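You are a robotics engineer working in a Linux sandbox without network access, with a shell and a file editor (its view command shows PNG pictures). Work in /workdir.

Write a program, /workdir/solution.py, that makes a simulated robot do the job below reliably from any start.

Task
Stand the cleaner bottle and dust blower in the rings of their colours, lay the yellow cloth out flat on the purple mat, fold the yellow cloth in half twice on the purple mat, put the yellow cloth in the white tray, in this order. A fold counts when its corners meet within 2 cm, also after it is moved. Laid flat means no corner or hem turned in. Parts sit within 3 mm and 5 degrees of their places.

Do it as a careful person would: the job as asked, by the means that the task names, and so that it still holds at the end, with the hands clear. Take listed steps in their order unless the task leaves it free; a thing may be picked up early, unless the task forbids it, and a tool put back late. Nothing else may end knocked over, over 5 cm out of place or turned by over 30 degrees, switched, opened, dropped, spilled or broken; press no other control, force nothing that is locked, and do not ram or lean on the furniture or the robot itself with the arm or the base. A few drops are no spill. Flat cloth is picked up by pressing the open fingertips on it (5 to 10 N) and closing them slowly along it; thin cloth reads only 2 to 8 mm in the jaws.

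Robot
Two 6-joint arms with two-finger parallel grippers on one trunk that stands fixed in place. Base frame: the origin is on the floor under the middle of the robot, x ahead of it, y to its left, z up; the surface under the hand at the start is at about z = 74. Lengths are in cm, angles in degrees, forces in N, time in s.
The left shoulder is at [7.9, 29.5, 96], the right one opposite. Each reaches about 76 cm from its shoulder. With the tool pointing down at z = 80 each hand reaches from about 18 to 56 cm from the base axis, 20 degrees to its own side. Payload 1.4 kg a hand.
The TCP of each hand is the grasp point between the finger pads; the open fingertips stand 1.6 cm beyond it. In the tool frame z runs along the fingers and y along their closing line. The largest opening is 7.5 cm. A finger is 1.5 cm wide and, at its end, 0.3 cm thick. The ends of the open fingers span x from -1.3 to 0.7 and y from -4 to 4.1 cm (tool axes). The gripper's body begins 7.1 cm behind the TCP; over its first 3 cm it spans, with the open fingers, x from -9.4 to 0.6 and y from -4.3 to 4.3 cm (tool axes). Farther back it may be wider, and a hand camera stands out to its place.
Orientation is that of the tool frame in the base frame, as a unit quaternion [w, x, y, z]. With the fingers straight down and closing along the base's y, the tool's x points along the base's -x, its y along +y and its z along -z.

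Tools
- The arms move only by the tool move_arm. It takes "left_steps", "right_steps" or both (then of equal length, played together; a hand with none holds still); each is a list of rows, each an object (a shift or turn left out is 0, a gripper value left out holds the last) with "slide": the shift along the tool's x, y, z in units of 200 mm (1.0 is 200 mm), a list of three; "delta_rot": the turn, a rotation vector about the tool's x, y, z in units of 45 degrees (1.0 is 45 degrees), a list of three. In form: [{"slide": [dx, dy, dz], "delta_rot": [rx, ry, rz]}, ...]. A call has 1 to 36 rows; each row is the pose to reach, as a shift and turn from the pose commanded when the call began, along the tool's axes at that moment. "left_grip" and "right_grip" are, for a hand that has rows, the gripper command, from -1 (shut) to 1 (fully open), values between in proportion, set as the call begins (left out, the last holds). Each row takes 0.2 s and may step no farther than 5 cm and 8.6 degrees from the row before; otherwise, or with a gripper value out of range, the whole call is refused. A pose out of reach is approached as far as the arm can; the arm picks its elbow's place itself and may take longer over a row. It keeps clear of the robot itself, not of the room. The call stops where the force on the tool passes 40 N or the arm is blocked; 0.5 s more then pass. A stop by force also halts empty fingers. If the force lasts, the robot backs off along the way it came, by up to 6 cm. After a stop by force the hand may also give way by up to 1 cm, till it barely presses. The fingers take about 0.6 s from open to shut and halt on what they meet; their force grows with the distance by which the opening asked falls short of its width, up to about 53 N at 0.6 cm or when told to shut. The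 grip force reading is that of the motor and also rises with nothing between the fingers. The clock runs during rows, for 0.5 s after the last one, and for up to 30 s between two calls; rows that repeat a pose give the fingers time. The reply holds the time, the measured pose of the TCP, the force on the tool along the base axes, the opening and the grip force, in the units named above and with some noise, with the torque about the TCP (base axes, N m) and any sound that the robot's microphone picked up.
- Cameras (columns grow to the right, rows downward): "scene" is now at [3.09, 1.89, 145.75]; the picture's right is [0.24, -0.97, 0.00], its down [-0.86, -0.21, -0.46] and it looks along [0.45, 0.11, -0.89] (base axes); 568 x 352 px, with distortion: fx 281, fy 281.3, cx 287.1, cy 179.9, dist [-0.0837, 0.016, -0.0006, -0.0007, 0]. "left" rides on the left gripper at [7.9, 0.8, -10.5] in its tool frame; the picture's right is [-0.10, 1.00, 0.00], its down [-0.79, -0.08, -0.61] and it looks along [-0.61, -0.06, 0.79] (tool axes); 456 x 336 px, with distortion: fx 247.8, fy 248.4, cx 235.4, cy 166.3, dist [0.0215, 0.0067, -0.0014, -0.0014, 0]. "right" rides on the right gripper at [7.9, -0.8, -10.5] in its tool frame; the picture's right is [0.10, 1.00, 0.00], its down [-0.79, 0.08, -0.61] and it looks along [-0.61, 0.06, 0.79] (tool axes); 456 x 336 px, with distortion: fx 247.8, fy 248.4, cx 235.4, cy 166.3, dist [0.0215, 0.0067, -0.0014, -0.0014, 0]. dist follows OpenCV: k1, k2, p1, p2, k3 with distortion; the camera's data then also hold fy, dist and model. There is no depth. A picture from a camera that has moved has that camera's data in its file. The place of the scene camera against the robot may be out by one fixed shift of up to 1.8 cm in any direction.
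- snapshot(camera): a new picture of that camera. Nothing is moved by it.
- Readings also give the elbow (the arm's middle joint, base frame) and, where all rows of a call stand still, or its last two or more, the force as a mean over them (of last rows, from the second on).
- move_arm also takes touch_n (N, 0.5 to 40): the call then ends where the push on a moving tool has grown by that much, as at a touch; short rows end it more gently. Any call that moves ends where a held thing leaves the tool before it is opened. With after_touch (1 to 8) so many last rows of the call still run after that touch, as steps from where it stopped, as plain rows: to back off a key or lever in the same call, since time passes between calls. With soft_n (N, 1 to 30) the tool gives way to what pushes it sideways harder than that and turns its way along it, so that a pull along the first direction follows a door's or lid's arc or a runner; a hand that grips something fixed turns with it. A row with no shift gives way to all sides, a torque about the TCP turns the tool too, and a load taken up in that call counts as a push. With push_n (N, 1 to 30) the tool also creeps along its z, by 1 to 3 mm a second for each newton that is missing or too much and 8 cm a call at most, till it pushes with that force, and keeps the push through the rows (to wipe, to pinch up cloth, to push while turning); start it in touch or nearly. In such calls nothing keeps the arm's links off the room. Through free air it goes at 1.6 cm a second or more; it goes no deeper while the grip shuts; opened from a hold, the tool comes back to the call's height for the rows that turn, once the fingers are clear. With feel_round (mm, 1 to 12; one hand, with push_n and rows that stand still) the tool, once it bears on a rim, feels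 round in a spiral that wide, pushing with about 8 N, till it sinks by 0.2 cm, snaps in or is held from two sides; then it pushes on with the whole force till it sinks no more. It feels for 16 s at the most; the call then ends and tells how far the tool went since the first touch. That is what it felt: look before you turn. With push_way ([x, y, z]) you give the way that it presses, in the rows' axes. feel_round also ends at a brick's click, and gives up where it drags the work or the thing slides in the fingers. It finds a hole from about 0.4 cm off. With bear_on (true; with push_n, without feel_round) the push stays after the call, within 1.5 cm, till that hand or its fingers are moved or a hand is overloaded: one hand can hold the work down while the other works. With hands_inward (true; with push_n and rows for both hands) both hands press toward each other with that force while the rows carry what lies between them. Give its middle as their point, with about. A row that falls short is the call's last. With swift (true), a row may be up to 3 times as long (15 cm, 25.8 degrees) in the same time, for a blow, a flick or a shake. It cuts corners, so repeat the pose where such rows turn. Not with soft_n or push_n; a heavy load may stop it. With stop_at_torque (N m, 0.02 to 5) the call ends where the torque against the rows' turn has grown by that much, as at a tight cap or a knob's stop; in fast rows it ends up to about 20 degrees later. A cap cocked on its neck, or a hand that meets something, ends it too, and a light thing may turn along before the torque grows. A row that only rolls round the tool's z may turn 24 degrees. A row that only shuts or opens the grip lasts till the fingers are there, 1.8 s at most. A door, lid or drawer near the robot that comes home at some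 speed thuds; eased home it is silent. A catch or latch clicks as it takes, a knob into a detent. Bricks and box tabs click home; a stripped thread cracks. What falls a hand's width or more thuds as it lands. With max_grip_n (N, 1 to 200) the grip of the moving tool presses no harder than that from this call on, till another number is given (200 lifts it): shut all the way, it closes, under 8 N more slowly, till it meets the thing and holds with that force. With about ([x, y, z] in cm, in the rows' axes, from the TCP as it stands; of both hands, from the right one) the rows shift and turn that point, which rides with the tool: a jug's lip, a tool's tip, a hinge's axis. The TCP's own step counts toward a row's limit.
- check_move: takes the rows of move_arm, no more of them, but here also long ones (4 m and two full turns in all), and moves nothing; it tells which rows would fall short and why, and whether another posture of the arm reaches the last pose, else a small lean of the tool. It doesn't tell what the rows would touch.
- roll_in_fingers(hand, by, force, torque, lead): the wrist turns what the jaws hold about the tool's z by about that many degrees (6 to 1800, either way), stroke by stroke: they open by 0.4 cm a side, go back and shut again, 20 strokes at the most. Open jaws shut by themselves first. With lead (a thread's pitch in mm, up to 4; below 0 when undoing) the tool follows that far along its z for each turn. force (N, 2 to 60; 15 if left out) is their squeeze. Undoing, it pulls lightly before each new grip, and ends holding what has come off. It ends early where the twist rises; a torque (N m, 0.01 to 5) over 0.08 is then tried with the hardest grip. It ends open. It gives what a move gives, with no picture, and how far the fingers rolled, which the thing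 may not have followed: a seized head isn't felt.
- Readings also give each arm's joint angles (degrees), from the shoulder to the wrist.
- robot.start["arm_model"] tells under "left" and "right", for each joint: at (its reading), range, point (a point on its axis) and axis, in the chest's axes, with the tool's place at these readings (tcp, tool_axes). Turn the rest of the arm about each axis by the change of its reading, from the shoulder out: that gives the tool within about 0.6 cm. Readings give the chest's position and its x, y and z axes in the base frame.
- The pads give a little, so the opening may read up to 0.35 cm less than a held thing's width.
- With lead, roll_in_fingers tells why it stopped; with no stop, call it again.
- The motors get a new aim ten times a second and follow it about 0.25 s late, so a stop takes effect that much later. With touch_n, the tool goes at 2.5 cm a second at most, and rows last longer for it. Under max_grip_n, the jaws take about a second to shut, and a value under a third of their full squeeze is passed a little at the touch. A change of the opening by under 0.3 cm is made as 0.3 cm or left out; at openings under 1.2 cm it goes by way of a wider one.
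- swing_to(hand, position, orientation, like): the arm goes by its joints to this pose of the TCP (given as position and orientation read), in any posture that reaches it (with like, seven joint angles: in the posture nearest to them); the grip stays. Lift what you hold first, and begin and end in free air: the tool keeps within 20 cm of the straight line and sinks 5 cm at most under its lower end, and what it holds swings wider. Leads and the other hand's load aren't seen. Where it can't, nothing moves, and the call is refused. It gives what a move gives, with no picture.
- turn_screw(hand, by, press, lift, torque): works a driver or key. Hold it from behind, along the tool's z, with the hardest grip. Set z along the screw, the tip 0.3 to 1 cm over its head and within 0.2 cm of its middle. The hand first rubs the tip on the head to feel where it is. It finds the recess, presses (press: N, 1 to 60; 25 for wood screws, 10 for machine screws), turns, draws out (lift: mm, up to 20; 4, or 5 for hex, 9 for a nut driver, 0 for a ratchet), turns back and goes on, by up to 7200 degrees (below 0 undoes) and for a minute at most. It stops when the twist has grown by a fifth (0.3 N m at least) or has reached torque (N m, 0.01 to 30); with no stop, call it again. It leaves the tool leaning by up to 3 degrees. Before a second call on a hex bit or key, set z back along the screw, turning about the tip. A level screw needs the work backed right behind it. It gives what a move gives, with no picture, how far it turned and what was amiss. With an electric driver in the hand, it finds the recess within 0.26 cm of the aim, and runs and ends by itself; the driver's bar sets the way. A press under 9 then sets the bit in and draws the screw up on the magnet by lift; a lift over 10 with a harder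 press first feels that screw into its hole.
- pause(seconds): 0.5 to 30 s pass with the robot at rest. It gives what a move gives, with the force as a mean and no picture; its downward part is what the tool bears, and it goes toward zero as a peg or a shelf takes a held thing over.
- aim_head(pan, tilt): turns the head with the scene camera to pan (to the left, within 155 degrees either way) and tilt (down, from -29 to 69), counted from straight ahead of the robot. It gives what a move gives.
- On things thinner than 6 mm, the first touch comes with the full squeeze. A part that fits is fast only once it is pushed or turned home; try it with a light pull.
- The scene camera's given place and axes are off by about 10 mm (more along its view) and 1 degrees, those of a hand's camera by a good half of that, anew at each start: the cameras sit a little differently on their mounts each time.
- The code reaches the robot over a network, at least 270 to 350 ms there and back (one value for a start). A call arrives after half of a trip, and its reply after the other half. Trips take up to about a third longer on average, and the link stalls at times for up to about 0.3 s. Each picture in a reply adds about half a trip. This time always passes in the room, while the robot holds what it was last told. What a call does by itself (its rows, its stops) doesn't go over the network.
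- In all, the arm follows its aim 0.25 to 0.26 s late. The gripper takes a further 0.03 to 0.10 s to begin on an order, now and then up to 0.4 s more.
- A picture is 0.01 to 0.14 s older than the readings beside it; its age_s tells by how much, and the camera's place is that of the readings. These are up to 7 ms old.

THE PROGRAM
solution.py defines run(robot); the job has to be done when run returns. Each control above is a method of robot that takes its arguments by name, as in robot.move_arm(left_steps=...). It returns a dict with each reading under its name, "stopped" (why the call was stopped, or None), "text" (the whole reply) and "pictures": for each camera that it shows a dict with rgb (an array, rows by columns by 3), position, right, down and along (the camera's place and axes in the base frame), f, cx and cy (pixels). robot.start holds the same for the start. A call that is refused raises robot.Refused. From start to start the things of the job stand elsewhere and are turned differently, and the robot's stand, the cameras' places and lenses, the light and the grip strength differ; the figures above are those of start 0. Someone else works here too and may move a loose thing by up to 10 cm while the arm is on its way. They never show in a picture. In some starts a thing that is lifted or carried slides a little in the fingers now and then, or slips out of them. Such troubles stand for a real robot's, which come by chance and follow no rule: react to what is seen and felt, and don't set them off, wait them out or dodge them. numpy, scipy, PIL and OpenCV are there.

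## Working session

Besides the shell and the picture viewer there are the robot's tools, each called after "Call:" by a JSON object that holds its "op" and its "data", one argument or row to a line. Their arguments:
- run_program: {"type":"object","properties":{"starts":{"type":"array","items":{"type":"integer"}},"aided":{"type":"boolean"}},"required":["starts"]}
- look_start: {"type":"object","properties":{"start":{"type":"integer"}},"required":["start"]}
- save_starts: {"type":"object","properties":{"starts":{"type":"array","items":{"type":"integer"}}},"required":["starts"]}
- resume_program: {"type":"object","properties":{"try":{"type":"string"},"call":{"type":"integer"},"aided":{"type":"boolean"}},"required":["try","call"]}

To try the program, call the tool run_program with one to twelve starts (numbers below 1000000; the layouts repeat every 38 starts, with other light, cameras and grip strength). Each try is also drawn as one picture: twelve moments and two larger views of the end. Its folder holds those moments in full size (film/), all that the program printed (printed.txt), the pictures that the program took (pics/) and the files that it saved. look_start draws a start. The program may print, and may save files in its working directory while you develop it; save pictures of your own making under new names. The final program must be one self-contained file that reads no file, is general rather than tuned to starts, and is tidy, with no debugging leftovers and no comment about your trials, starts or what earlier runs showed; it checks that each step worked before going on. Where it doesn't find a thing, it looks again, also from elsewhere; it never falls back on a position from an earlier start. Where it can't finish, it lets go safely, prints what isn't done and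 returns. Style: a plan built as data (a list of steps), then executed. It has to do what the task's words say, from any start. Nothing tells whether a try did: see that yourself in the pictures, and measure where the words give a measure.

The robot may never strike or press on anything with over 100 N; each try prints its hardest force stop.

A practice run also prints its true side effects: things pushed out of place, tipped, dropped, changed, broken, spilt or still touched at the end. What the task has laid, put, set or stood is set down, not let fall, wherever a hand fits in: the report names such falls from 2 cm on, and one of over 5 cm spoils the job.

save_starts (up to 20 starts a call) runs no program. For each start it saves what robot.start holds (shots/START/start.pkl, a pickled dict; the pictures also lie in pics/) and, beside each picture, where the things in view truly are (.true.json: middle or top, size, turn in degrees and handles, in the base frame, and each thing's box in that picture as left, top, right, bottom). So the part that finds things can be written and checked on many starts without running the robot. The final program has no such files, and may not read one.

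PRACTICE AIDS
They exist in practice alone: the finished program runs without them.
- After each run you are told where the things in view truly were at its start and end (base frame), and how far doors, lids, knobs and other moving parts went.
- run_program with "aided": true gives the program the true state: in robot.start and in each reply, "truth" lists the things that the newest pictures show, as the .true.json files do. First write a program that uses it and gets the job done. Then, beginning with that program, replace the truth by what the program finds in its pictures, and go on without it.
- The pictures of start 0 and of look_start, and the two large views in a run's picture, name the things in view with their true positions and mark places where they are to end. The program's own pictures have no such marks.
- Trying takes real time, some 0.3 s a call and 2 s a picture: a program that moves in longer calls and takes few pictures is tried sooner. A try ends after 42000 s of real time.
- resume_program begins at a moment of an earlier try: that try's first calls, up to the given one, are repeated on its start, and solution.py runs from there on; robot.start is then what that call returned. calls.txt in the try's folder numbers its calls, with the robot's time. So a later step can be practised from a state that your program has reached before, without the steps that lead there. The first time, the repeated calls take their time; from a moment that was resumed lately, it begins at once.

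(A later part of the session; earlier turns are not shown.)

```bash
cd /workdir && cat src/50_sheet.py src/60_job.py
```

```text
# ---------------------------------------------------------------- the cloth in a picture

SIDE = 35.4
DIAGONAL = SIDE * math.sqrt(2)


def own_fingers(view):
    """Mask of what a hand's own fingers and body hide from its camera."""
    mask = np.zeros(view.hue.shape, np.uint8)
    if view.name in HANDS:
        finger = np.array([(x, view.gap / 2 + y, z) for z, xs, ys in ((TIP, (-0.8, 0.7), (0, 0.4)), (-7, (-9.4, 0.7), (0, 2.4)))
                           for x in xs for y in ys])
        body = np.array([(x, y, z) for x in (-9.4, 0.7) for y in (-6.2, 6.2) for z in (-6.8, -9)])
        for part in (finger, finger * [1, -1, 1], body):
            pixels = view.project(view.hand_pose[0] + part @ view.hand_pose[1].T)
            cv2.fillConvexPoly(mask, cv2.convexHull(np.clip(pixels, -2000, 2000).astype(np.int32)), 1)
    return cv2.dilate(mask, np.ones((13, 13)))


class Sheet:
    """The outline of the cloth on the table, anticlockwise, as one picture shows it."""

    SPACING = 0.25

    def __init__(self, view, survey, height=0.2):
        pixels = np.argwhere(view.colour("yellow"))[:, ::-1]
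        x, y = survey.to_mat(view.on_plane(pixels, survey.table)).T
        mask = np.zeros(view.hue.shape, np.uint8)
        mask[pixels[:, 1], pixels[:, 0]] = (np.abs(x) < MAT[0] / 2 + 0.5) & (np.abs(y) < 53)
        patches = outlines(cv2.morphologyEx(mask, cv2.MORPH_OPEN, np.ones((3, 3))), 150)
        if not patches:
            raise Setback("the yellow cloth is not in sight")
        patches.sort(key=lambda outline: -cv2.contourArea(outline.astype(np.float32)))
        patches = [self.traced(view, pixels, survey.table + height) for pixels in patches]
        self.points, self.sure = patches[0][:, :2], patches[0][:, 2] > 0.99
        self.share = cv2.contourArea(self.points.astype(np.float32)) / SIDE ** 2
        self.borders = np.vstack([np.c_[rows[:, :2], -outward(rows[:, :2]), rows[:, 3]][rows[:, 2] > 0.99] for rows in patches])

    def traced(self, view, pixels, z):
        """Evenly spaced points of an outline, with whether each is a true edge and whether the mat lies beyond it."""
        normals = outward(pixels, 2)
        pixels = steepest(view.smooth @ np.float32([0.5, 0.5, -1]), pixels, -normals, 2)[0]
        sure = view.shows(pixels, 4) & (sample(own_fingers(view), pixels) == 0)
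        rows = np.c_[view.on_plane(pixels, z)[:, :2].clip(-150, 150), sure, sample(view.colour("purple"), pixels + 4 * normals)]
        if cv2.contourArea(rows[:, :2].astype(np.float32), True) < 0:
            rows = rows[::-1]
        along = np.cumsum(length(rows[:, :2] - np.roll(rows[:, :2], 1, 0)))
        return np.array([np.interp(np.arange(0, along[-1], self.SPACING), along, column, period=along[-1]) for column in rows.T]).T

    def extreme(self, way, near=None, within=5.0):
        """Index of the point that lies farthest along a way, of all or of those near a place."""
        reach = self.points @ way
        if near is None:
            return reach.argmax()
        close = (length(self.points - near) < within) & self.sure
        index = np.where(close, reach, -np.inf).argmax()
        if not close[np.arange(index - 2, index + 3) % len(close)].all():
            raise Setback("the yellow cloth is not where it was seen")
        return index

    def hems(self, index, span=4.0):
        """The directions in which the outline leaves one of its points."""
        steps = round(span / self.SPACING)
        return [unit(self.points[(index + way * steps) % len(self.points)] - self.points[index]) for way in (1, -1)]

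    def corner(self, index):
        """A point of the outline, the way into the cloth from it and its inner angle."""
        ahead, back = self.hems(index)
        angle = (bearing(back) - bearing(ahead)) % 360
        return self.points[index], heading(bearing(ahead) + angle / 2), angle

    def tips(self):
        """Indices of the points that stand out, the sharpest first."""
        found = []
        for index in sorted({self.extreme(heading(way)) for way in range(0, 360, 15)}, key=lambda k: max(self.corner(k)[2], 60)):
            if self.sure[index] and all(length(self.points[index] - self.points[known]) > 3 for known in found):
                found.append(index)
        return found

    def bulge(self, first, last):
        """How far the outline from one point on to another strays from their chord."""
        points = self.points[np.arange(first, first + (last - first) % len(self.points) + 1) % len(self.points)]
        return np.abs((points - points[0]) @ left_of(unit(points[-1] - points[0]))).max()

    def edge_offset(self, place, inward, reach, on_mat=False):
        """How far inward of a place the edge runs that has the cloth on that side."""
        across, along = ((self.borders[:, :2] - place) @ np.c_[inward, left_of(inward)]).T
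        near = (np.abs(across) < reach) & (np.abs(along) < 1.6) & (self.borders[:, 2:4] @ inward > 0.8)
        near &= self.borders[:, 4] >= 0.5 * on_mat
        if near.sum() < 4:
            raise Setback("the yellow cloth is not where it was seen")
        return np.median(across[near])

    def corner_near(self, place, hems, reach, on_mat=False):
        """The corner near a place from which the outline leaves along two hems, taken anticlockwise."""
        normals = np.array([left_of(hems[0]), -left_of(hems[1])])
        for far, within in ((2.5 + reach / 2, reach), (2.5, 1.2)):
            place = place + np.linalg.solve(normals, [self.edge_offset(place + far * hem, normal, within, on_mat)
                                                      for hem, normal in zip(hems, normals)])
        return place

    def foremost_corner(self, place, way, side):
        """The corner, near a place, of the layer that stands out farthest along a way."""
        along, aside = ((self.borders[:, :2] - place) @ np.c_[way, side]).T
        near = (np.abs(along) < 5) & (aside > -7) & (aside < 4)
        end, flank = near & (self.borders[:, 2:4] @ way < -0.8), near & (self.borders[:, 2:4] @ side < -0.6)
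        if end.sum() >= 6:
            end &= along > np.percentile(along[end], 85) - 0.7
            end &= aside > aside[end].max() - 3.5
            flank &= np.abs(along - np.median(along[end]) + 0.9) < 0.5
        if end.sum() < 6 or not flank.any():
            raise Setback("a corner of the yellow cloth is not where it should be")
        return place + np.median(along[end]) * way + np.median(aside[flank]) * side


class Quad:
    """The four straight edges that fit an outline best."""

    def __init__(self, sheet, yaw):
        box = cv2.boxPoints(cv2.minAreaRect(sheet.points.astype(np.float32)))
        yaw += wrap(bearing(box[1] - box[0]) - yaw, 90)
        tips = sheet.points[[sheet.extreme(heading(yaw + way)) for way in (-135, -45, 45, 135)]]
        normals, offsets = [], []
        for a, b in zip(tips, np.roll(tips, -1, 0)):
            along, across = ((sheet.points - a) @ np.c_[unit(b - a), left_of(unit(b - a))]).T
            points = np.vstack([a, b, sheet.points[(np.abs(across) < 2.5) & (along > 1) & (along < length(b - a) - 1)]])
            line = cv2.fitLine(points.astype(np.float32), cv2.DIST_L1, 0, 0.01, 0.01).ravel().astype(float)
            normals.append(left_of(line[:2]) * np.sign(line[:2] @ (b - a)))
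            offsets.append(normals[-1] @ line[2:])
        normals, offsets = np.array(normals), np.array(offsets)
        # Anticlockwise from the near right corner; the sides are the right, far, left and near one.
        self.corners = np.array([np.linalg.lstsq(normals[[k - 1, k]], offsets[[k - 1, k]], rcond=None)[0] for k in range(4)])
        self.sides = length(np.roll(self.corners, -1, 0) - self.corners)
        self.middle = self.corners.mean(0)
        self.left = unit(self.corners[2:].sum(0) - self.corners[:2].sum(0))
        self.ahead = -left_of(self.left)
        self.ragged = np.abs((sheet.points @ normals.T - offsets).min(1)).max()
        self.blunt = max(length(sheet.points - corner).min() for corner in self.corners)

    def hems(self, k):
        return unit(self.corners[[(k + 1) % 4, k - 1]] - self.corners[k])

    def measures(self, depth, width, leeway):
        """Whether its sides are as long as given."""
        return np.abs(self.sides - [depth, width, depth, width]).max() < leeway


# ---------------------------------------------------------------- the job

# Poses for the survey: distance from the arm's base, bearing from the mat's middle, height, turn, lean.
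LOOKS = [(30, 0, 27, 0, 15), (33, -16, 22, 60, 10), (40, 0, 29, 35, 35), (41, 8, 21, 75, 5), (50, 0, 22, 0, 30),
         (41, -8, 21, -75, 5), (40, 0, 29, -35, 35), (33, 16, 22, -60, 10), (26, 0, 21, 0, -8)]

PLATE = np.array([17.5, 42.0, 88.0])            # how far the robot's own plate reaches ahead, aside and up
ARMS_APART = 3.5                                # the robot keeps its arms this far from each other


def box_distance(beyond):
    """Distance from a box, given how far points lie beyond its faces."""
    return length(np.maximum(beyond, 0)) + np.minimum(beyond.max(-1), 0)


class Worker:
    """Moves and looks that every step of the job needs."""

    def __init__(self, robot):
        self.rig = Rig(robot)
        self.arms = self.rig.arms
        self.survey = Survey(self.rig)
        self.poses = {}         # where the bottle and the blower were last seen
        self.tray = None        # its middle and turn

    @property
    def table(self):
        return self.survey.table

    def parked(self, hand):
        way = self.survey.mat_yaw + (42 if hand == "left" else -12)
        return at(self.arms[hand].linkage.base + 17 * heading(way), self.table + 26), facing(way)

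    def park(self, *hands):
        ways = {hand: self.route(hand, self.parked(hand)) for hand in hands or HANDS
                if length(self.arms[hand].pose[0] - self.parked(hand)[0]) > 2}
        if ways:
            self.rig.move(ways, opening=JAWS)

    def in_tray(self, spot, height=TRAY_FLOOR):
        return at(self.tray[0] + turn([0, 0, self.tray[1]])[:2, :2] @ spot, self.table + height)

    def free_space(self, points, ignore):
        """Distance of each point from all on and round the table that a hand must not hit."""
        height = points[:, 2] - self.table
        x, y = self.survey.to_mat(points).T
        gaps = [MAT[0] / 2 - x, y + 52,
                box_distance(np.c_[points[:, 0], np.abs(points[:, 1]), points[:, 2]] - PLATE)]
        gaps += [box_distance(np.c_[length(points[:, :2] - arm.linkage.base) - 7, points[:, 2] - 104]) for arm in self.arms.values()]
        if self.tray:
            x, y = ((points[:, :2] - self.tray[0]) @ turn([0, 0, self.tray[1]])[:2, :2]).T
            rim = box_distance(np.abs(np.c_[x, y]) - TRAY / 2)
            walls = np.minimum(np.abs(rim), np.maximum(np.abs(x - 8.6), rim))
            gaps.append(box_distance(np.c_[walls - 0.3, height - TRAY_RIM - 0.8]))
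        for thing, (base, frame) in self.poses.items():
            if thing is not ignore:
                local = (points - base) @ frame
                gaps.append(box_distance(np.c_[length(local[:, :2]) - thing.radius, local[:, 2] - thing.height, -local[:, 2]]))
        return np.min(gaps, 0)

    def margin(self, hand, poses, ignore=None, load=None):
        """The least room, in cm, that the hand and the joints have at these poses; a load is a thing and its hold."""
        balls = [hand_balls()]
        if load:
            ignore, (base, frame) = load
            balls.append([(*(base + frame[:, 2] * level), ignore.radius) for level in np.arange(1.5, ignore.height - 1, 2.5)])
        balls = np.vstack(balls)
        points = np.vstack([position + balls[:, :3] @ axes.T for position, axes in poses])
        may_touch = np.tile(balls[:, 2] > -3, len(poses))
        gaps = np.minimum(self.free_space(points, ignore), points[:, 2] - self.table + 2.5 * may_touch)
        arm, neighbour = self.arms[hand], self.arms[other(hand)]
        beside = neighbour.balls(neighbour.goal)
        return min((gaps - np.tile(balls[:, 3], len(poses))).min(),
                   *(min(arm.slack(pose) / 4, room_between(arm.balls(pose), beside) - ARMS_APART) for pose in poses))

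    def route(self, hand, goal, load=None):
        """Way points to a pose: straight if that is clear, else over or round what stands in the way."""
        arm = self.arms[hand]
        start = arm.goal
        joints = [arm.linkage.inverse(*pose) for pose in (start, goal)]
        side = at(unit(left_of(goal[0][:2] - start[0][:2])), 0)
        enough = min(2.5, self.margin(hand, [start, goal], load=load) - 0.1)
        tried = []
        for rise, aside in [(None, 0), (0, 0), (4, 0), (0, 7), (0, -7), (8, 0), (0, 13), (0, -13), (12, 0), (6, 10), (6, -10)]:
            way = []
            for share in (0.12, 0.5, 0.88):
                position = between(start, goal, share)[0] + side * aside * math.sin(math.pi * share) ** 0.5
                if rise is not None:
                    position[2] = max(start[0][2], goal[0][2]) + rise
                way.append((position, arm.linkage.forward(joints[0] + (joints[1] - joints[0]) * share)[1]))
            way.append(goal)
            tried.append((self.margin(hand, [row[0] for row in in_steps([start], zip(way), 3, 20)], load=load), way))
            if tried[-1][0] >= enough:
                return way
        return max(tried, key=lambda entry: entry[0])[1]

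    def travel(self, hand, goal, load=None, **options):
        return self.rig.move({hand: self.route(hand, goal, load)}, **options)

    def tips(self, hand):
        """Where the fingertips of a hand were last sent, with the tool's axes."""
        position, axes = self.arms[hand].goal
        return position + TIP * axes[:, 2], axes

    def reaching(self, hand, tips):
        """The tool's pose for given fingertips, with the fingers pitched outward as far as the arm's reach demands."""
        arm = self.arms[hand]
        hinge = at(heading(arm.bearing_to(tips[0]) - 90), 0)
        tried = []
        for pitch in range(95):
            axes = turn(hinge * pitch) @ tips[1]
            pose = tips[0] - TIP * axes[:, 2], axes
            tried.append((arm.slack(pose), pose))
            if tried[-1][0] > 7:
                break
        return max(tried, key=lambda entry: entry[0])[1]

    def sweep(self, ways, step=2.2, **options):
        """Moves the fingertips of the hands through their way points at an even pace."""
        rows = in_steps([self.tips(hand) for hand in ways], zip(*ways.values()), step, 6)
        ways = {hand: [self.reaching(hand, tips) for tips in way] for hand, way in zip(ways, zip(*rows))}
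        return self.rig.move(ways, step=4.5, **options)

    def find_mat(self):
        view = self.survey.view("scene", self.rig.robot.start["pictures"]["scene"])
        for pan in (None, 0, -40, 40):
            if pan is not None:
                self.rig.call("aim_head", pan=pan, tilt=58)
                view = self.survey.look("scene")
            if self.survey.find_mat(view):
                return
        raise Trouble("the purple mat is not in sight")

    def calibrate(self):
        survey = self.survey
        self.find_mat()
        self.park()
        self.rig.call("aim_head", pan=bearing(survey.from_mat([0, 3])), tilt=60)
        view = survey.look("scene")
        survey.find_mat(view)
        survey.add(view)
        for hand, arm in self.arms.items():
            views = []
            for reach, swing, height, twist, lean in LOOKS:
                way = arm.bearing_to(survey.mat_middle) + swing
                pose = at(arm.linkage.base + reach * heading(way), self.table + height), facing(way + twist, lean)
                if arm.slack(pose) > 2:
                    self.rig.move({hand: pose}, hold=1)
                    views.append(survey.look(hand))
                    survey.add(views[-1])
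            survey.add_fingers(views)
            self.park(hand)
        if survey.solve() > 1.5:
            raise Trouble("the cameras do not agree on the mat's place")

    def overview(self):
        """A picture of the bench with both arms out of the way."""
        self.park()
        return self.survey.look("scene")

    def locate_tray(self, view):
        near = self.tray or (self.survey.from_mat([-14, 36]), self.survey.mat_yaw)
        score, middle, yaw = find_tray(view, self.table, *near)
        if score > 0.09:
            self.tray = middle, yaw
        return score > 0.09
```

```bash
cd /workdir && cat src/80_cloth.py src/85_fold.py src/90_plan.py
```

```text
# ---------------------------------------------------------------- handling the cloth

SIGN = {"left": 1, "right": -1}
PINCH = 4.0             # the opening from which the cloth is pinched up
EDGE_DEPTH = 1.45       # from a hem to the middle of a pinch that has one finger beyond the hem
TIP_DEPTH = 2.8         # from a tip to the middle of a pinch that has both fingers on the cloth
INSET = 1.6             # along a hem, from its end to a pinch
EMPTY = 0.08            # the opening under which the jaws hold nothing


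class Draper:
    """Pinches up the cloth, carries it over the mat and lets go of it."""

    def __init__(self, worker):
        self.worker = worker
        self.rig, self.survey, self.arms = worker.rig, worker.survey, worker.arms
        self.held = set()

    def survey_bench(self):
        """Looks at the cloth and chooses the line along which it is laid: before the robot, on the mat, clear of the tray."""
        view = self.worker.overview()
        self.worker.locate_tray(view)
        x, y = self.survey.to_mat(np.mean([arm.linkage.base for arm in self.arms.values()], 0))
        tray = self.survey.to_mat(self.worker.tray[0])[1] - TRAY[1] / 2
        middle = min(np.clip(y, -4.5, 2), tray - SIDE / 2 - 2)
        self.origin = np.array([x - 6, middle])
        self.near, self.wall, self.tray_side = -MAT[0] / 2 - self.origin[0], -52 - middle, tray - middle
        return Sheet(view, self.survey)

    def spot(self, ahead, aside):
        return self.survey.from_mat(self.origin + [ahead, aside])

    def on_bench(self, point):
        return self.survey.to_mat(point) - self.origin

    def on_mat(self, points):
        return bool(np.all(np.abs(self.survey.to_mat(points)) < MAT / 2))

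    def above(self, point, height, axes):
        """Fingertips at a height over a point."""
        return at(point, self.worker.table + height), axes

    def tips(self, hand, ahead, aside, height, yaw, lean=8.0):
        """Fingertips over a spot of the bench; the yaw counts from its forward way and is kept within the wrist's range."""
        spot = self.spot(ahead, aside)
        way = self.arms[hand].bearing_to(spot)
        return self.above(spot, height, facing(way + np.clip(wrap(self.survey.mat_yaw + yaw - way), -105, 105), lean))

    def touching(self, point, axes, height):
        """The tool's pose that has the fingertips at a height over a point."""
        return at(point, self.worker.table + height) - TIP * axes[:, 2], axes

    def place_of(self, hand):
        return self.worker.tips(hand)[0][:2]

    def fingertips(self, hand):
        position, axes = self.arms[hand].pose
        return position + TIP * axes[:, 2]

    def height(self, hand):
        return self.fingertips(hand)[2] - self.worker.table

    def sheet(self, camera="scene", height=0.2):
        return Sheet(self.survey.look(camera), self.survey, height)

    def postures(self, hand, point, ridge, lean=8, twists=(0, 15, -15, 30, -30), both_ways=True):
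        """Ways to pinch at a point so that the pinched ridge runs along a way, the best first: merit and the tool's axes."""
        options = []
        for yaw in (0, 180)[:1 + both_ways]:
            for twist in twists:
                for tilt in {lean, -20, -8, 0, 16, 24, 31, 38, 44}:
                    axes = facing(bearing(ridge) + yaw + twist, tilt)
                    margin = self.worker.margin(hand, [self.touching(point, axes, height) for height in (0, 7)])
                    options.append((min(margin, 1.5) - 0.03 * abs(twist) - 0.01 * abs(tilt - lean) - 0.001 * yaw, axes))
        return sorted(options, key=lambda option: -option[0])

    def pair_postures(self, points, ridges, **wishes):
        """Merit and axes of the best way for both hands to pinch at once."""
        options = [[(merit, axes, self.arms[hand].balls(self.touching(points[hand], axes, 0)))
                    for merit, axes in self.postures(hand, points[hand], ridges[hand], **wishes)[:14]] for hand in HANDS]
        pairs = [((a[0], b[0], min(room_between(a[2], b[2]) - ARMS_APART, 1.5)), a[1], b[1]) for a in options[0] for b in options[1]]
        merits, *axes = max(pairs, key=lambda pair: 2 * min(pair[0]) + sum(pair[0]))
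        return min(merits), dict(zip(HANDS, axes))

    def hover(self, points, axes, height=6.0, opening=PINCH):
        """Brings the fingers over their points."""
        ways = {hand: self.worker.route(hand, self.touching(point, axes[hand], height)) for hand, point in points.items()}
        if not self.rig.move(ways, opening=opening, hold=1, max_grip_n=200):
            raise Setback("the hands do not get at the yellow cloth")

    def bear_down(self, hands, force, shifts=None, **options):
        """Keeps the fingertips pressed on the table, at rest or while they slide."""
        down = unit(np.mean([self.arms[hand].told[1].T @ -UP for hand in hands], 0))
        self.rig.move({hand: shifted(self.arms[hand].goal, at(shifts[hand], 0) if shifts else 0) for hand in hands},
                      step=0.8, push_n=force, push_way=down.tolist(), **options)

    def settle(self, hands, force):
        """Lowers the fingertips till they bear on what is under them."""
        for _ in range(4):
            before = {hand: self.height(hand) for hand in hands}
            self.bear_down(hands, force, hold=3)
            if all(before[hand] - self.height(hand) < 0.3 for hand in hands):
                return

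    def press(self, points, axes, force, stack=0.0):
        """Sets the fingertips down on the cloth."""
        for height, step in ((2.4, 2), (0.7, 0.8)):
            self.rig.move({hand: self.touching(points[hand], axes[hand], stack + height) for hand in points}, step=step, exact=True)
        self.settle(points, force)

    def slide(self, shifts, force=4):
        """Slides the pressed fingertips, and the top layer of the cloth with them; friction makes the arms trail their command."""
        goals = {hand: self.fingertips(hand)[:2] + shift for hand, shift in shifts.items()}
        ways, lag = {hand: unit(shift) for hand, shift in shifts.items()}, 0.6
        for _ in range(4):
            shifts = {hand: goal - self.fingertips(hand)[:2] for hand, goal in goals.items()}
            shifts = {hand: shift + lag * ways[hand] for hand, shift in shifts.items() if shift @ ways[hand] > 0.2}
            if not shifts:
                return
            self.bear_down(shifts, force, shifts, hold=1)
            lag = 0.1

    def pinch(self, points, axes, tries=2):
        """Presses the open fingertips on the cloth and closes them along it; where that leaves them empty, harder."""
        for force in (7, 10)[:tries]:
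            self.press(points, axes, force)
            self.bear_down(points, force, hold=7, opening=0)
            self.held.update(points)
            if not self.worker.sweep({hand: [self.above(self.place_of(hand), 1.8, axes[hand])] for hand in points}, step=1):
                self.rig.grip(points, 0)
            points = {hand: points[hand] for hand in points if self.arms[hand].gap < EMPTY}
            if not points:
                return
            self.held.difference_update(points)
            self.rig.grip(points, PINCH + 1)
        raise Setback("the fingers came up empty")

    def pinch_tip(self, hand, sheet, index):
        """Pinches a tip of the outline after a look at it from close by."""
        tip, inward, _ = sheet.corner(index)
        axes = self.postures(hand, tip + TIP_DEPTH * inward, inward)[0][1]
        self.hover({hand: tip + TIP_DEPTH * inward}, {hand: axes})
        sheet = self.sheet(hand)
        tip, inward, _ = sheet.corner(sheet.extreme(-inward, tip))
        self.pinch({hand: tip + TIP_DEPTH * inward}, {hand: axes})

    @staticmethod
    def hem_grips(corners, hems):
        """Where the hands pinch a hem that runs anticlockwise from the left one's corner, and the ways along it."""
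        ridges = {"left": hems["left"][0], "right": hems["right"][1]}
        return {hand: corners[hand] + INSET * ridges[hand] + SIGN[hand] * EDGE_DEPTH * left_of(ridges[hand]) for hand in HANDS}, ridges

    def hem_postures(self, corners, hems):
        return self.pair_postures(*self.hem_grips(corners, hems), twists=(0, 12, -12), both_ways=False)

    def pinch_hem(self, corners, hems, tries=2):
        """Pinches both ends of a hem from its edge; gives the corners as the hands' cameras saw them."""
        points, axes = self.hem_grips(corners, hems)[0], self.hem_postures(corners, hems)[1]
        seen = {}
        for hand in HANDS:
            self.hover({hand: points[hand]}, axes)
            seen[hand] = self.sheet(hand).corner_near(corners[hand], hems[hand], 2.5)
        self.pinch(self.hem_grips(seen, hems)[0], axes, tries)
        return seen

    def carry(self, ways, **options):
        if not self.worker.sweep(ways, **options) or any(self.arms[hand].gap < EMPTY for hand in self.held):
            raise Setback("the yellow cloth did not come along")

    def rise(self, hands, height=8.0):
        self.held.difference_update(hands)
        self.worker.sweep({hand: [shifted(self.worker.tips(hand), up * UP) for up in (1.5, height)] for hand in hands})

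    def lower(self, hands, height):
        self.worker.sweep({hand: [self.above(self.place_of(hand), height, self.worker.tips(hand)[1])] for hand in hands},
                          step=0.6, exact=True)

    def release(self, *hands):
        """Sets the fingertips on the table and opens them there, which spreads the pinched ridge."""
        self.lower(hands, -0.2)
        self.rig.grip(hands, PINCH)
        self.rise(hands)

    def put_down(self):
        """Lays down whatever the hands still hold, and gets them clear of it."""
        holding = [hand for hand in HANDS if hand in self.held and self.arms[hand].gap >= EMPTY]
        for hand in HANDS:
            if hand not in holding and length(self.arms[hand].pose[0] - self.worker.parked(hand)[0]) > 2:
                self.rig.grip([hand], PINCH)
                self.rise([hand], max(2, 10 - self.height(hand)))
                self.worker.park(hand)
        if holding:
            middle = self.on_bench(np.mean([self.place_of(hand) for hand in holding], 0))
            shift = self.spot(*np.clip(middle, (32, self.wall + 28), (52, self.tray_side - 18))) - self.spot(*middle)
            self.worker.sweep({hand: [self.above(self.place_of(hand) + shift, height, self.worker.tips(hand)[1])
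                                      for height in (max(self.height(hand), 7), 2)] for hand in holding})
            self.release(*holding)
        self.held.clear()

    def apart(self):
        return length(self.place_of("left") - self.place_of("right"))

    def carry_pair(self, stations, **options):
        """Carries the cloth between both hands; a station gives ahead, aside, height, their distance and their yaw inward."""
        self.carry({hand: [self.tips(hand, ahead, aside + sign * span / 2, height, -sign * yaw)
                           for ahead, aside, height, span, yaw in stations] for hand, sign in SIGN.items()}, **options)

    def middle(self):
        return self.on_bench((self.place_of("left") + self.place_of("right")) / 2)


class Spreader(Draper):
    """Lays the cloth out flat."""

    def trail(self):
        """Lets the cloth hang from the right hand and trails it over the bench; a corner ends farthest from the hand."""
        start = np.array([38.0, min(self.tray_side - 11, 17)])
        way = heading(-math.degrees(math.asin(min((start[1] - self.wall - 11) / 54, 1))))
        start[0] -= 14 * way[0]
        lifted = (self.on_bench(self.place_of("right")) + start) / 2
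        self.carry({"right": [self.tips("right", *lifted, 36, 30), self.tips("right", *start, 52, 60)]}, step=2.8, hold=4)
        self.carry({"right": [self.tips("right", *(start + far * way), height, yaw)
                              for far, height, yaw in ((1, 47, 60), (38, 8, 50), (54, 3, 45))]})

    def fetch(self, sheet, index):
        """Lifts the cloth with the left hand and lays it where the right one gets at it."""
        self.pinch_tip("left", sheet, index)
        here = self.on_bench(self.place_of("left"))
        self.carry({"left": [self.tips("left", *here, 20, -20), self.tips("left", 34, min(here[1], 12), 46, -30),
                             self.tips("left", 34, 6, 30, -30), self.tips("left", 36, -10, 3, -40)]})
        self.release("left")

    def reachable_tips(self, hand, sheet):
        return [index for index in sheet.tips() if self.postures(hand, *sheet.corner(index)[:2])[0][0] > 0.6]

    def lay_forward(self, span):
        """Hangs the cloth up near the robot and lays it down away from it: its free hem ends near and clean."""
        near, aside = max(self.near + 2, 25), min(self.tray_side - 12 - span / 2, 0)
        half_way = (self.middle() + [near + 6, aside]) / 2
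        self.carry_pair([(*half_way, 18, min(span, self.apart()) - 1, 45), (near + 3, aside, 39, span - 0.5, 45),
                         (near, aside, 37, span, 45)], hold=4)
        self.carry_pair([(near, aside, 34, span, 45), (near + 27, aside, 7, span, 30), (62, aside, 2, span, 10),
                         (63, aside, 1.5, span - 0.6, 10)])
        self.release(*HANDS)

    def lay_backward(self, span):
        """Hangs the cloth up far from the robot, lays it down toward it and strokes the held corners out."""
        end = max(self.near + 9, 33)
        half_way = (self.middle() + [58, 0]) / 2
        self.carry_pair([(*half_way, 20, span - 0.5, 90), (60, 0, 39, span, 90), (68, 0, 39, span, 90)], hold=4)
        self.carry_pair([(67, 0, 34, span, 90), (end + 8, 0, 6, span, 90), (end + 1, 0, 2.5, span, 90), (end, 0, 2, span - 0.4, 90)])
        self.lower(HANDS, 0.3)
        self.bear_down(HANDS, 5, hold=3)
        stroke = {hand: self.spot(-6, 0.5 * sign) - self.spot(0, 0) for hand, sign in SIGN.items()}
        self.bear_down(HANDS, 5, stroke, hold=1, opening=PINCH)
        self.rise(HANDS)

    def open_out(self, sheet, attempt):
        """Gets a corner of the heap into the right hand, a shoulder into the left one, and lays the cloth down by them."""
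        tips = self.reachable_tips("right", sheet)
        if not tips:
            tips = self.reachable_tips("left", sheet)
            if not tips:
                raise Setback("no hand gets at the yellow cloth")
            return self.fetch(sheet, tips[attempt % len(tips)])
        index = tips[attempt % len(tips)]
        for last in (False, True):
            self.pinch_tip("right", sheet, index)
            self.trail()
            sheet, held = self.sheet(), self.place_of("right")
            distances = length(sheet.points - held)
            index = distances.argmax()
            if last or distances[index] > DIAGONAL - 9:
                break
            self.release("right")
        options = []
        for side in (1, -1):
            way = side * left_of(unit(sheet.points[index] - held))
            shoulder = sheet.points[np.where((distances > 25) & (distances < SIDE), sheet.points @ way, -np.inf).argmax()]
            along = unit(held - shoulder)
            point = shoulder - 2.4 * way + 1.5 * along
            merit, axes = self.postures("left", point, along)[0]
            options.append((min((shoulder - held) @ way, 10) + 3 * merit, point, axes))
        _, point, axes = max(options, key=lambda option: option[0])
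        self.hover({"left": point}, {"left": axes})
        self.pinch({"left": point}, {"left": axes})
        self.lay_forward(self.apart())

    def hems_of(self, sheet):
        """Stretches of the outline that may be whole hems, the cleanest first: their flaw and the indices of their ends."""
        tips, found = sheet.tips(), []
        for first in tips:
            for last in tips:
                span = length(sheet.points[first] - sheet.points[last])
                if 24 < span < SIDE + 2 and sheet.bulge(first, last) < 6:
                    angles = sum(max(abs(sheet.corner(index)[2] - 95) - 15, 0) for index in (first, last))
                    found.append((max(SIDE - 2 - span, 0) + max(sheet.bulge(first, last) - 1.6, 0) + angles / 10, first, last))
        return sorted(found)

    def lay_by_clean_hem(self, sheet):
        """Lays the cloth down by a clean hem, if there is one that the hands can pinch from its edge."""
        for flaw, *ends in self.hems_of(sheet):
            corners = dict(zip(HANDS, sheet.points[ends]))
            hems = {hand: sheet.hems(index, 6) for hand, index in zip(HANDS, ends)}
            if flaw < 1 and self.hem_postures(corners, hems)[0] > 0:
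                self.pinch_hem(corners, hems)
                self.lay_backward(min(self.apart() + 2, SIDE - 2 * INSET))
                return True
        return False

    def lay_by_tips(self, sheet):
        """Lays the cloth down by the best two neighbouring tips that the hands get at."""
        options = []
        for flaw, *ends in self.hems_of(sheet)[:5]:
            ends.sort(key=lambda index: -self.on_bench(sheet.points[index])[1])
            tips, ridges, _ = (dict(zip(HANDS, values)) for values in zip(*map(sheet.corner, ends)))
            merit, axes = self.pair_postures({hand: tips[hand] + TIP_DEPTH * ridges[hand] for hand in HANDS}, ridges,
                                             twists=(0, 25, -25, 50, -50, 75, -75))
            if merit > -1:
                options.append((flaw - 2 * merit, tips, ridges, axes))
        if not options:
            return False
        _, tips, ridges, axes = min(options, key=lambda option: option[0])
        points = {}
        for hand in HANDS:
            self.hover({hand: tips[hand] + TIP_DEPTH * ridges[hand]}, axes)
            close = self.sheet(hand)
            points[hand] = close.points[close.extreme(-ridges[hand], tips[hand])] + TIP_DEPTH * ridges[hand]
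        self.pinch(points, axes)
        self.lay_forward(min(self.apart() + 1, SIDE - 1.4 * TIP_DEPTH))
        return True

    def is_flat(self, sheet):
        """Whether the cloth lies flat on the mat, where it can be folded."""
        quad = Quad(sheet, self.survey.mat_yaw)
        ahead, aside = self.on_bench(quad.middle)
        return (quad.measures(SIDE, SIDE, 1.1) and quad.ragged < 1.0 and quad.blunt < 1.3 and self.on_mat(quad.corners) and
                40 < ahead < 51 and abs(aside) < 4 and abs(wrap(bearing(quad.ahead) - self.survey.mat_yaw)) < 12)

    def spread(self):
        heaps = 0
        for _ in range(14):
            try:
                sheet = self.survey_bench()
                if self.is_flat(sheet):
                    return
                if not (sheet.share > 0.6 and (self.lay_by_clean_hem(sheet) or self.lay_by_tips(sheet))):
                    heaps += 1
                    self.open_out(sheet, heaps - 1)
            except Setback:
                self.put_down()
        raise Trouble("the yellow cloth does not lie flat")


HALF = SIDE / 2 - 0.3       # the width of a folded half


class Folder(Draper):
    """Folds the flat cloth twice and draws it into the tray."""

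    def lying(self, depth, width, leeway, what):
        """The edges of the cloth, if it lies on the mat with these measures."""
        quad = Quad(self.survey_bench(), self.survey.mat_yaw)
        if not (quad.measures(depth, width, leeway) and quad.ragged < leeway + 0.3 and self.on_mat(quad.corners)):
            raise Setback(f"the yellow cloth does not lie {what} on the mat")
        return quad

    def front(self, corners, way, level):
        """The two corners of the half that stands out farthest along a way."""
        sheet, side = Sheet(self.worker.overview(), self.survey, level), unit(corners[0] - corners[1])
        return np.array([sheet.foremost_corner(corner, way, sign * side) for corner, sign in zip(corners, (1, -1))])

    def draw(self, places, corners, way, depth, shifts, level):
        """Draws the upper half of a fold so that its corners shift; the fingertips press at places along its edge, a depth behind."""
        aside = shifts.mean(0) @ left_of(way) * (1 - depth / HALF) * left_of(way)
        points = {hand: np.array([1 - share, share]) @ corners - depth * way for hand, share in places.items()}
        axes = {hand: self.postures(hand, point, way, twists=(0, 25, -25))[0][1] for hand, point in points.items()}
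        self.hover(points, axes, level + 3, opening=0)
        self.press(points, axes, 4, level)
        self.slide({hand: np.array([1 - share, share]) @ shifts @ way * way + aside for hand, share in places.items()})
        self.rise(list(places), 4)

    def match(self, places, corners, way, level):
        """Draws the upper half of a fold back to see the lower one's corners, out to see its own, and then onto them."""
        lower, behind = self.front(corners, way, level), np.zeros(2)
        for _ in range(3):
            before, step = lower, 3 - behind
            self.draw(places, lower, way, 13, -np.outer(step, way), level)
            lower = self.front(lower, way, level)
            behind += step - (before - lower) @ way
            if behind.min() > 1.6:
                break
        upper = lower - np.outer(behind, way)
        for _ in range(5):
            shifts = lower + 2 * way - upper
            out = (upper - lower) @ way
            if out.min() < 1.3:
                shifts = np.outer(shifts @ way, way)
            elif abs(shifts.mean(0) @ left_of(way)) < 0.4:
                break
            self.draw(places, upper, way, 6, shifts, level)
            upper = self.front(lower + 2 * way, way, level)
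        self.draw(places, upper, way, 13, lower - upper, level)

    def fold_away(self):
        """Lifts the cloth by its middle line and lays it down away from the robot, its free hems trailing."""
        quad = self.lying(SIDE, SIDE, 1.6, "flat")
        points = {"left": quad.corners[2:].mean(0) - 1.5 * quad.left, "right": quad.corners[:2].mean(0) + 1.5 * quad.left}
        axes = {hand: facing(bearing(-sign * quad.left), 8) for hand, sign in SIGN.items()}
        self.hover(points, axes, 4)
        self.pinch(points, axes)
        span, (ahead, aside), end = self.apart(), self.middle(), 50
        self.carry_pair([(ahead, aside, 10, span, 90), ((ahead + end - 22) / 2, 0, 20.5, span + 0.2, 90),
                         (end - 24, 0, 20.5, span + 0.2, 90)], step=2, hold=2)
        self.carry_pair([(end - 22, 0, 17, span + 0.2, 90), (end - 9, 0, 5, span + 0.2, 90), (end - 1, 0, 2, span + 0.2, 90),
                         (end, 0, 1.5, span, 90)], step=1.6, hold=1)
        self.rig.grip(HANDS, 3)
        self.rise(HANDS)
        quad = self.lying(HALF, SIDE, 3.5, "folded")
        self.match({"left": 0.14, "right": 0.86}, quad.corners[[3, 0]], -quad.ahead, 0.3)
        self.lying(HALF, SIDE, 1.7, "folded")

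    def fold_across(self):
        """Raises a ridge across the strip from its folded edge, lifts the strip by it and lays it down toward the tray."""
        quad = self.lying(HALF, SIDE, 1.7, "folded")
        spine, axes = quad.corners[1:3].mean(0), facing(bearing(quad.ahead), 8)
        inward = unit(quad.corners[[0, 3]].mean(0) - spine)
        self.hover({"left": spine + 1.2 * inward}, {"left": axes}, 4)
        self.pinch({"left": spine + 1.2 * inward}, {"left": axes})
        self.carry({"left": [self.above(spine + far * inward, height, axes) for far, height in ((1.2, 8), (1.2, 5))]}, step=1.5)
        self.rig.grip(["left"], 4.5)
        self.rise(["left"], 5)
        middle = spine + 8.2 * inward
        self.hover({"left": middle}, {"left": axes}, 9, opening=5)
        self.pinch({"left": middle}, {"left": axes}, tries=1)
        end = middle + 7 * quad.left

        def station(short, height, roll):
            return self.above(end - short * quad.left, height, turn(at(quad.ahead, 0) * roll) @ axes)

        self.carry({"left": [station(7, 10, 0), station(13.5, 20, 0), station(22, 20, 0)]}, step=2, hold=2)
        self.carry({"left": [station(20, 15.5, -12), station(9, 5, -35), station(1, 2, -35), station(0, 1.2, -35)]}, step=1.6, hold=1)
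        self.rig.grip(["left"], 3)
        self.held.clear()
        self.worker.sweep({"left": [station(-4, 4, -35), station(-6, 10, 0)]})
        quad = self.lying(HALF, HALF, 3.5, "folded twice")
        self.match({"left": 0.45}, quad.corners[:2], -quad.left, 0.6)
        self.lying(HALF, HALF, 2.2, "folded twice")

    def in_compartment(self):
        """Whether the folded cloth lies in the tray's large compartment."""
        middle, yaw = self.worker.in_tray(CLOTH_SPOT), self.worker.tray[1]
        quad = Quad(Sheet(self.worker.overview(), self.survey, TRAY_FLOOR + 0.4), yaw)
        inside = np.abs((quad.corners - middle[:2]) @ turn([0, 0, yaw])[:2, :2]).max() < COMPARTMENT / 2 + 0.5
        return inside and quad.measures(HALF, HALF, 2.8)

    def pinch_left_edge(self, place, along, lean):
        """Pinches all layers of an edge that has the cloth on its right."""
        inward = -left_of(along)
        axes = self.postures("left", place + EDGE_DEPTH * inward, along, lean, twists=(0,), both_ways=False)[0][1]
        self.hover({"left": place + EDGE_DEPTH * inward}, {"left": axes})
        place = place + (EDGE_DEPTH - 0.15 + self.sheet("left", 0.3).edge_offset(place, inward, 2.5)) * inward
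        self.pinch({"left": place}, {"left": axes}, tries=1)
        return place, axes

    def draw_into_tray(self):
        """Draws the cloth by its last fold over the tray's rim, so that its layers stay together."""
        worker, quad = self.worker, self.lying(HALF, HALF, 2.2, "folded twice")
        place, axes = self.pinch_left_edge(quad.corners[2:].mean(0), quad.ahead, 10)
        way = [(worker.in_tray((CLOTH_SPOT[0], aside), height), facing(worker.tray[1], 10))
               for aside, height in ((-20, 6), (-15, 8), (-3, 8), (3, 5), (7.6, 2.6), (8.4, 1.8))]
        ahead = [tips for tips in way if (tips[0][:2] - place) @ quad.left > 3]
        self.carry({"left": [self.above(place + quad.left, 2, axes)] + ahead}, step=1.5, hold=1)
        self.rig.grip(["left"], 3)
        self.rise(["left"], 10)
        if not self.in_compartment():
            raise Setback("the yellow cloth does not lie folded in the tray")


# ---------------------------------------------------------------- the plan

# What is to be done, by whom and how, and how many steps to go back after a setback.
Step = collections.namedtuple("Step", "words hand act arguments back")
PLAN = [Step("stand the cleaner bottle in the blue ring", Stander, Stander.stand, (BOTTLE,), 0),
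        Step("stand the dust blower in the red ring", Stander, Stander.stand, (BLOWER,), 0),
        Step("lay the yellow cloth flat on the mat", Spreader, Spreader.spread, (), 0),
        Step("fold the yellow cloth in half", Folder, Folder.fold_away, (), 1),
        Step("fold the yellow cloth in half again", Folder, Folder.fold_across, (), 2),
        Step("put the yellow cloth in the tray", Folder, Folder.draw_into_tray, (), 3)]
SETBACKS = 4


def run(robot):
    worker = Worker(robot)
    crafts = {kind: kind(worker) for kind in (Stander, Spreader, Folder)}
    done, setbacks = 0, 0
    try:
        worker.calibrate()
        while done < len(PLAN):
            step = PLAN[done]
            try:
                getattr(crafts[step.hand], step.act.__name__)(*step.arguments)
                done += 1
            except Setback as setback:
                crafts[step.hand].put_down()
                setbacks += 1
                if setbacks > SETBACKS:
                    raise Trouble(setback)
                done -= step.back
    except (Trouble, robot.Refused) as trouble:
        print(f"Stopped: {trouble}. Not done: {'; '.join(step.words for step in PLAN[done:])}.")
    worker.park()
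```

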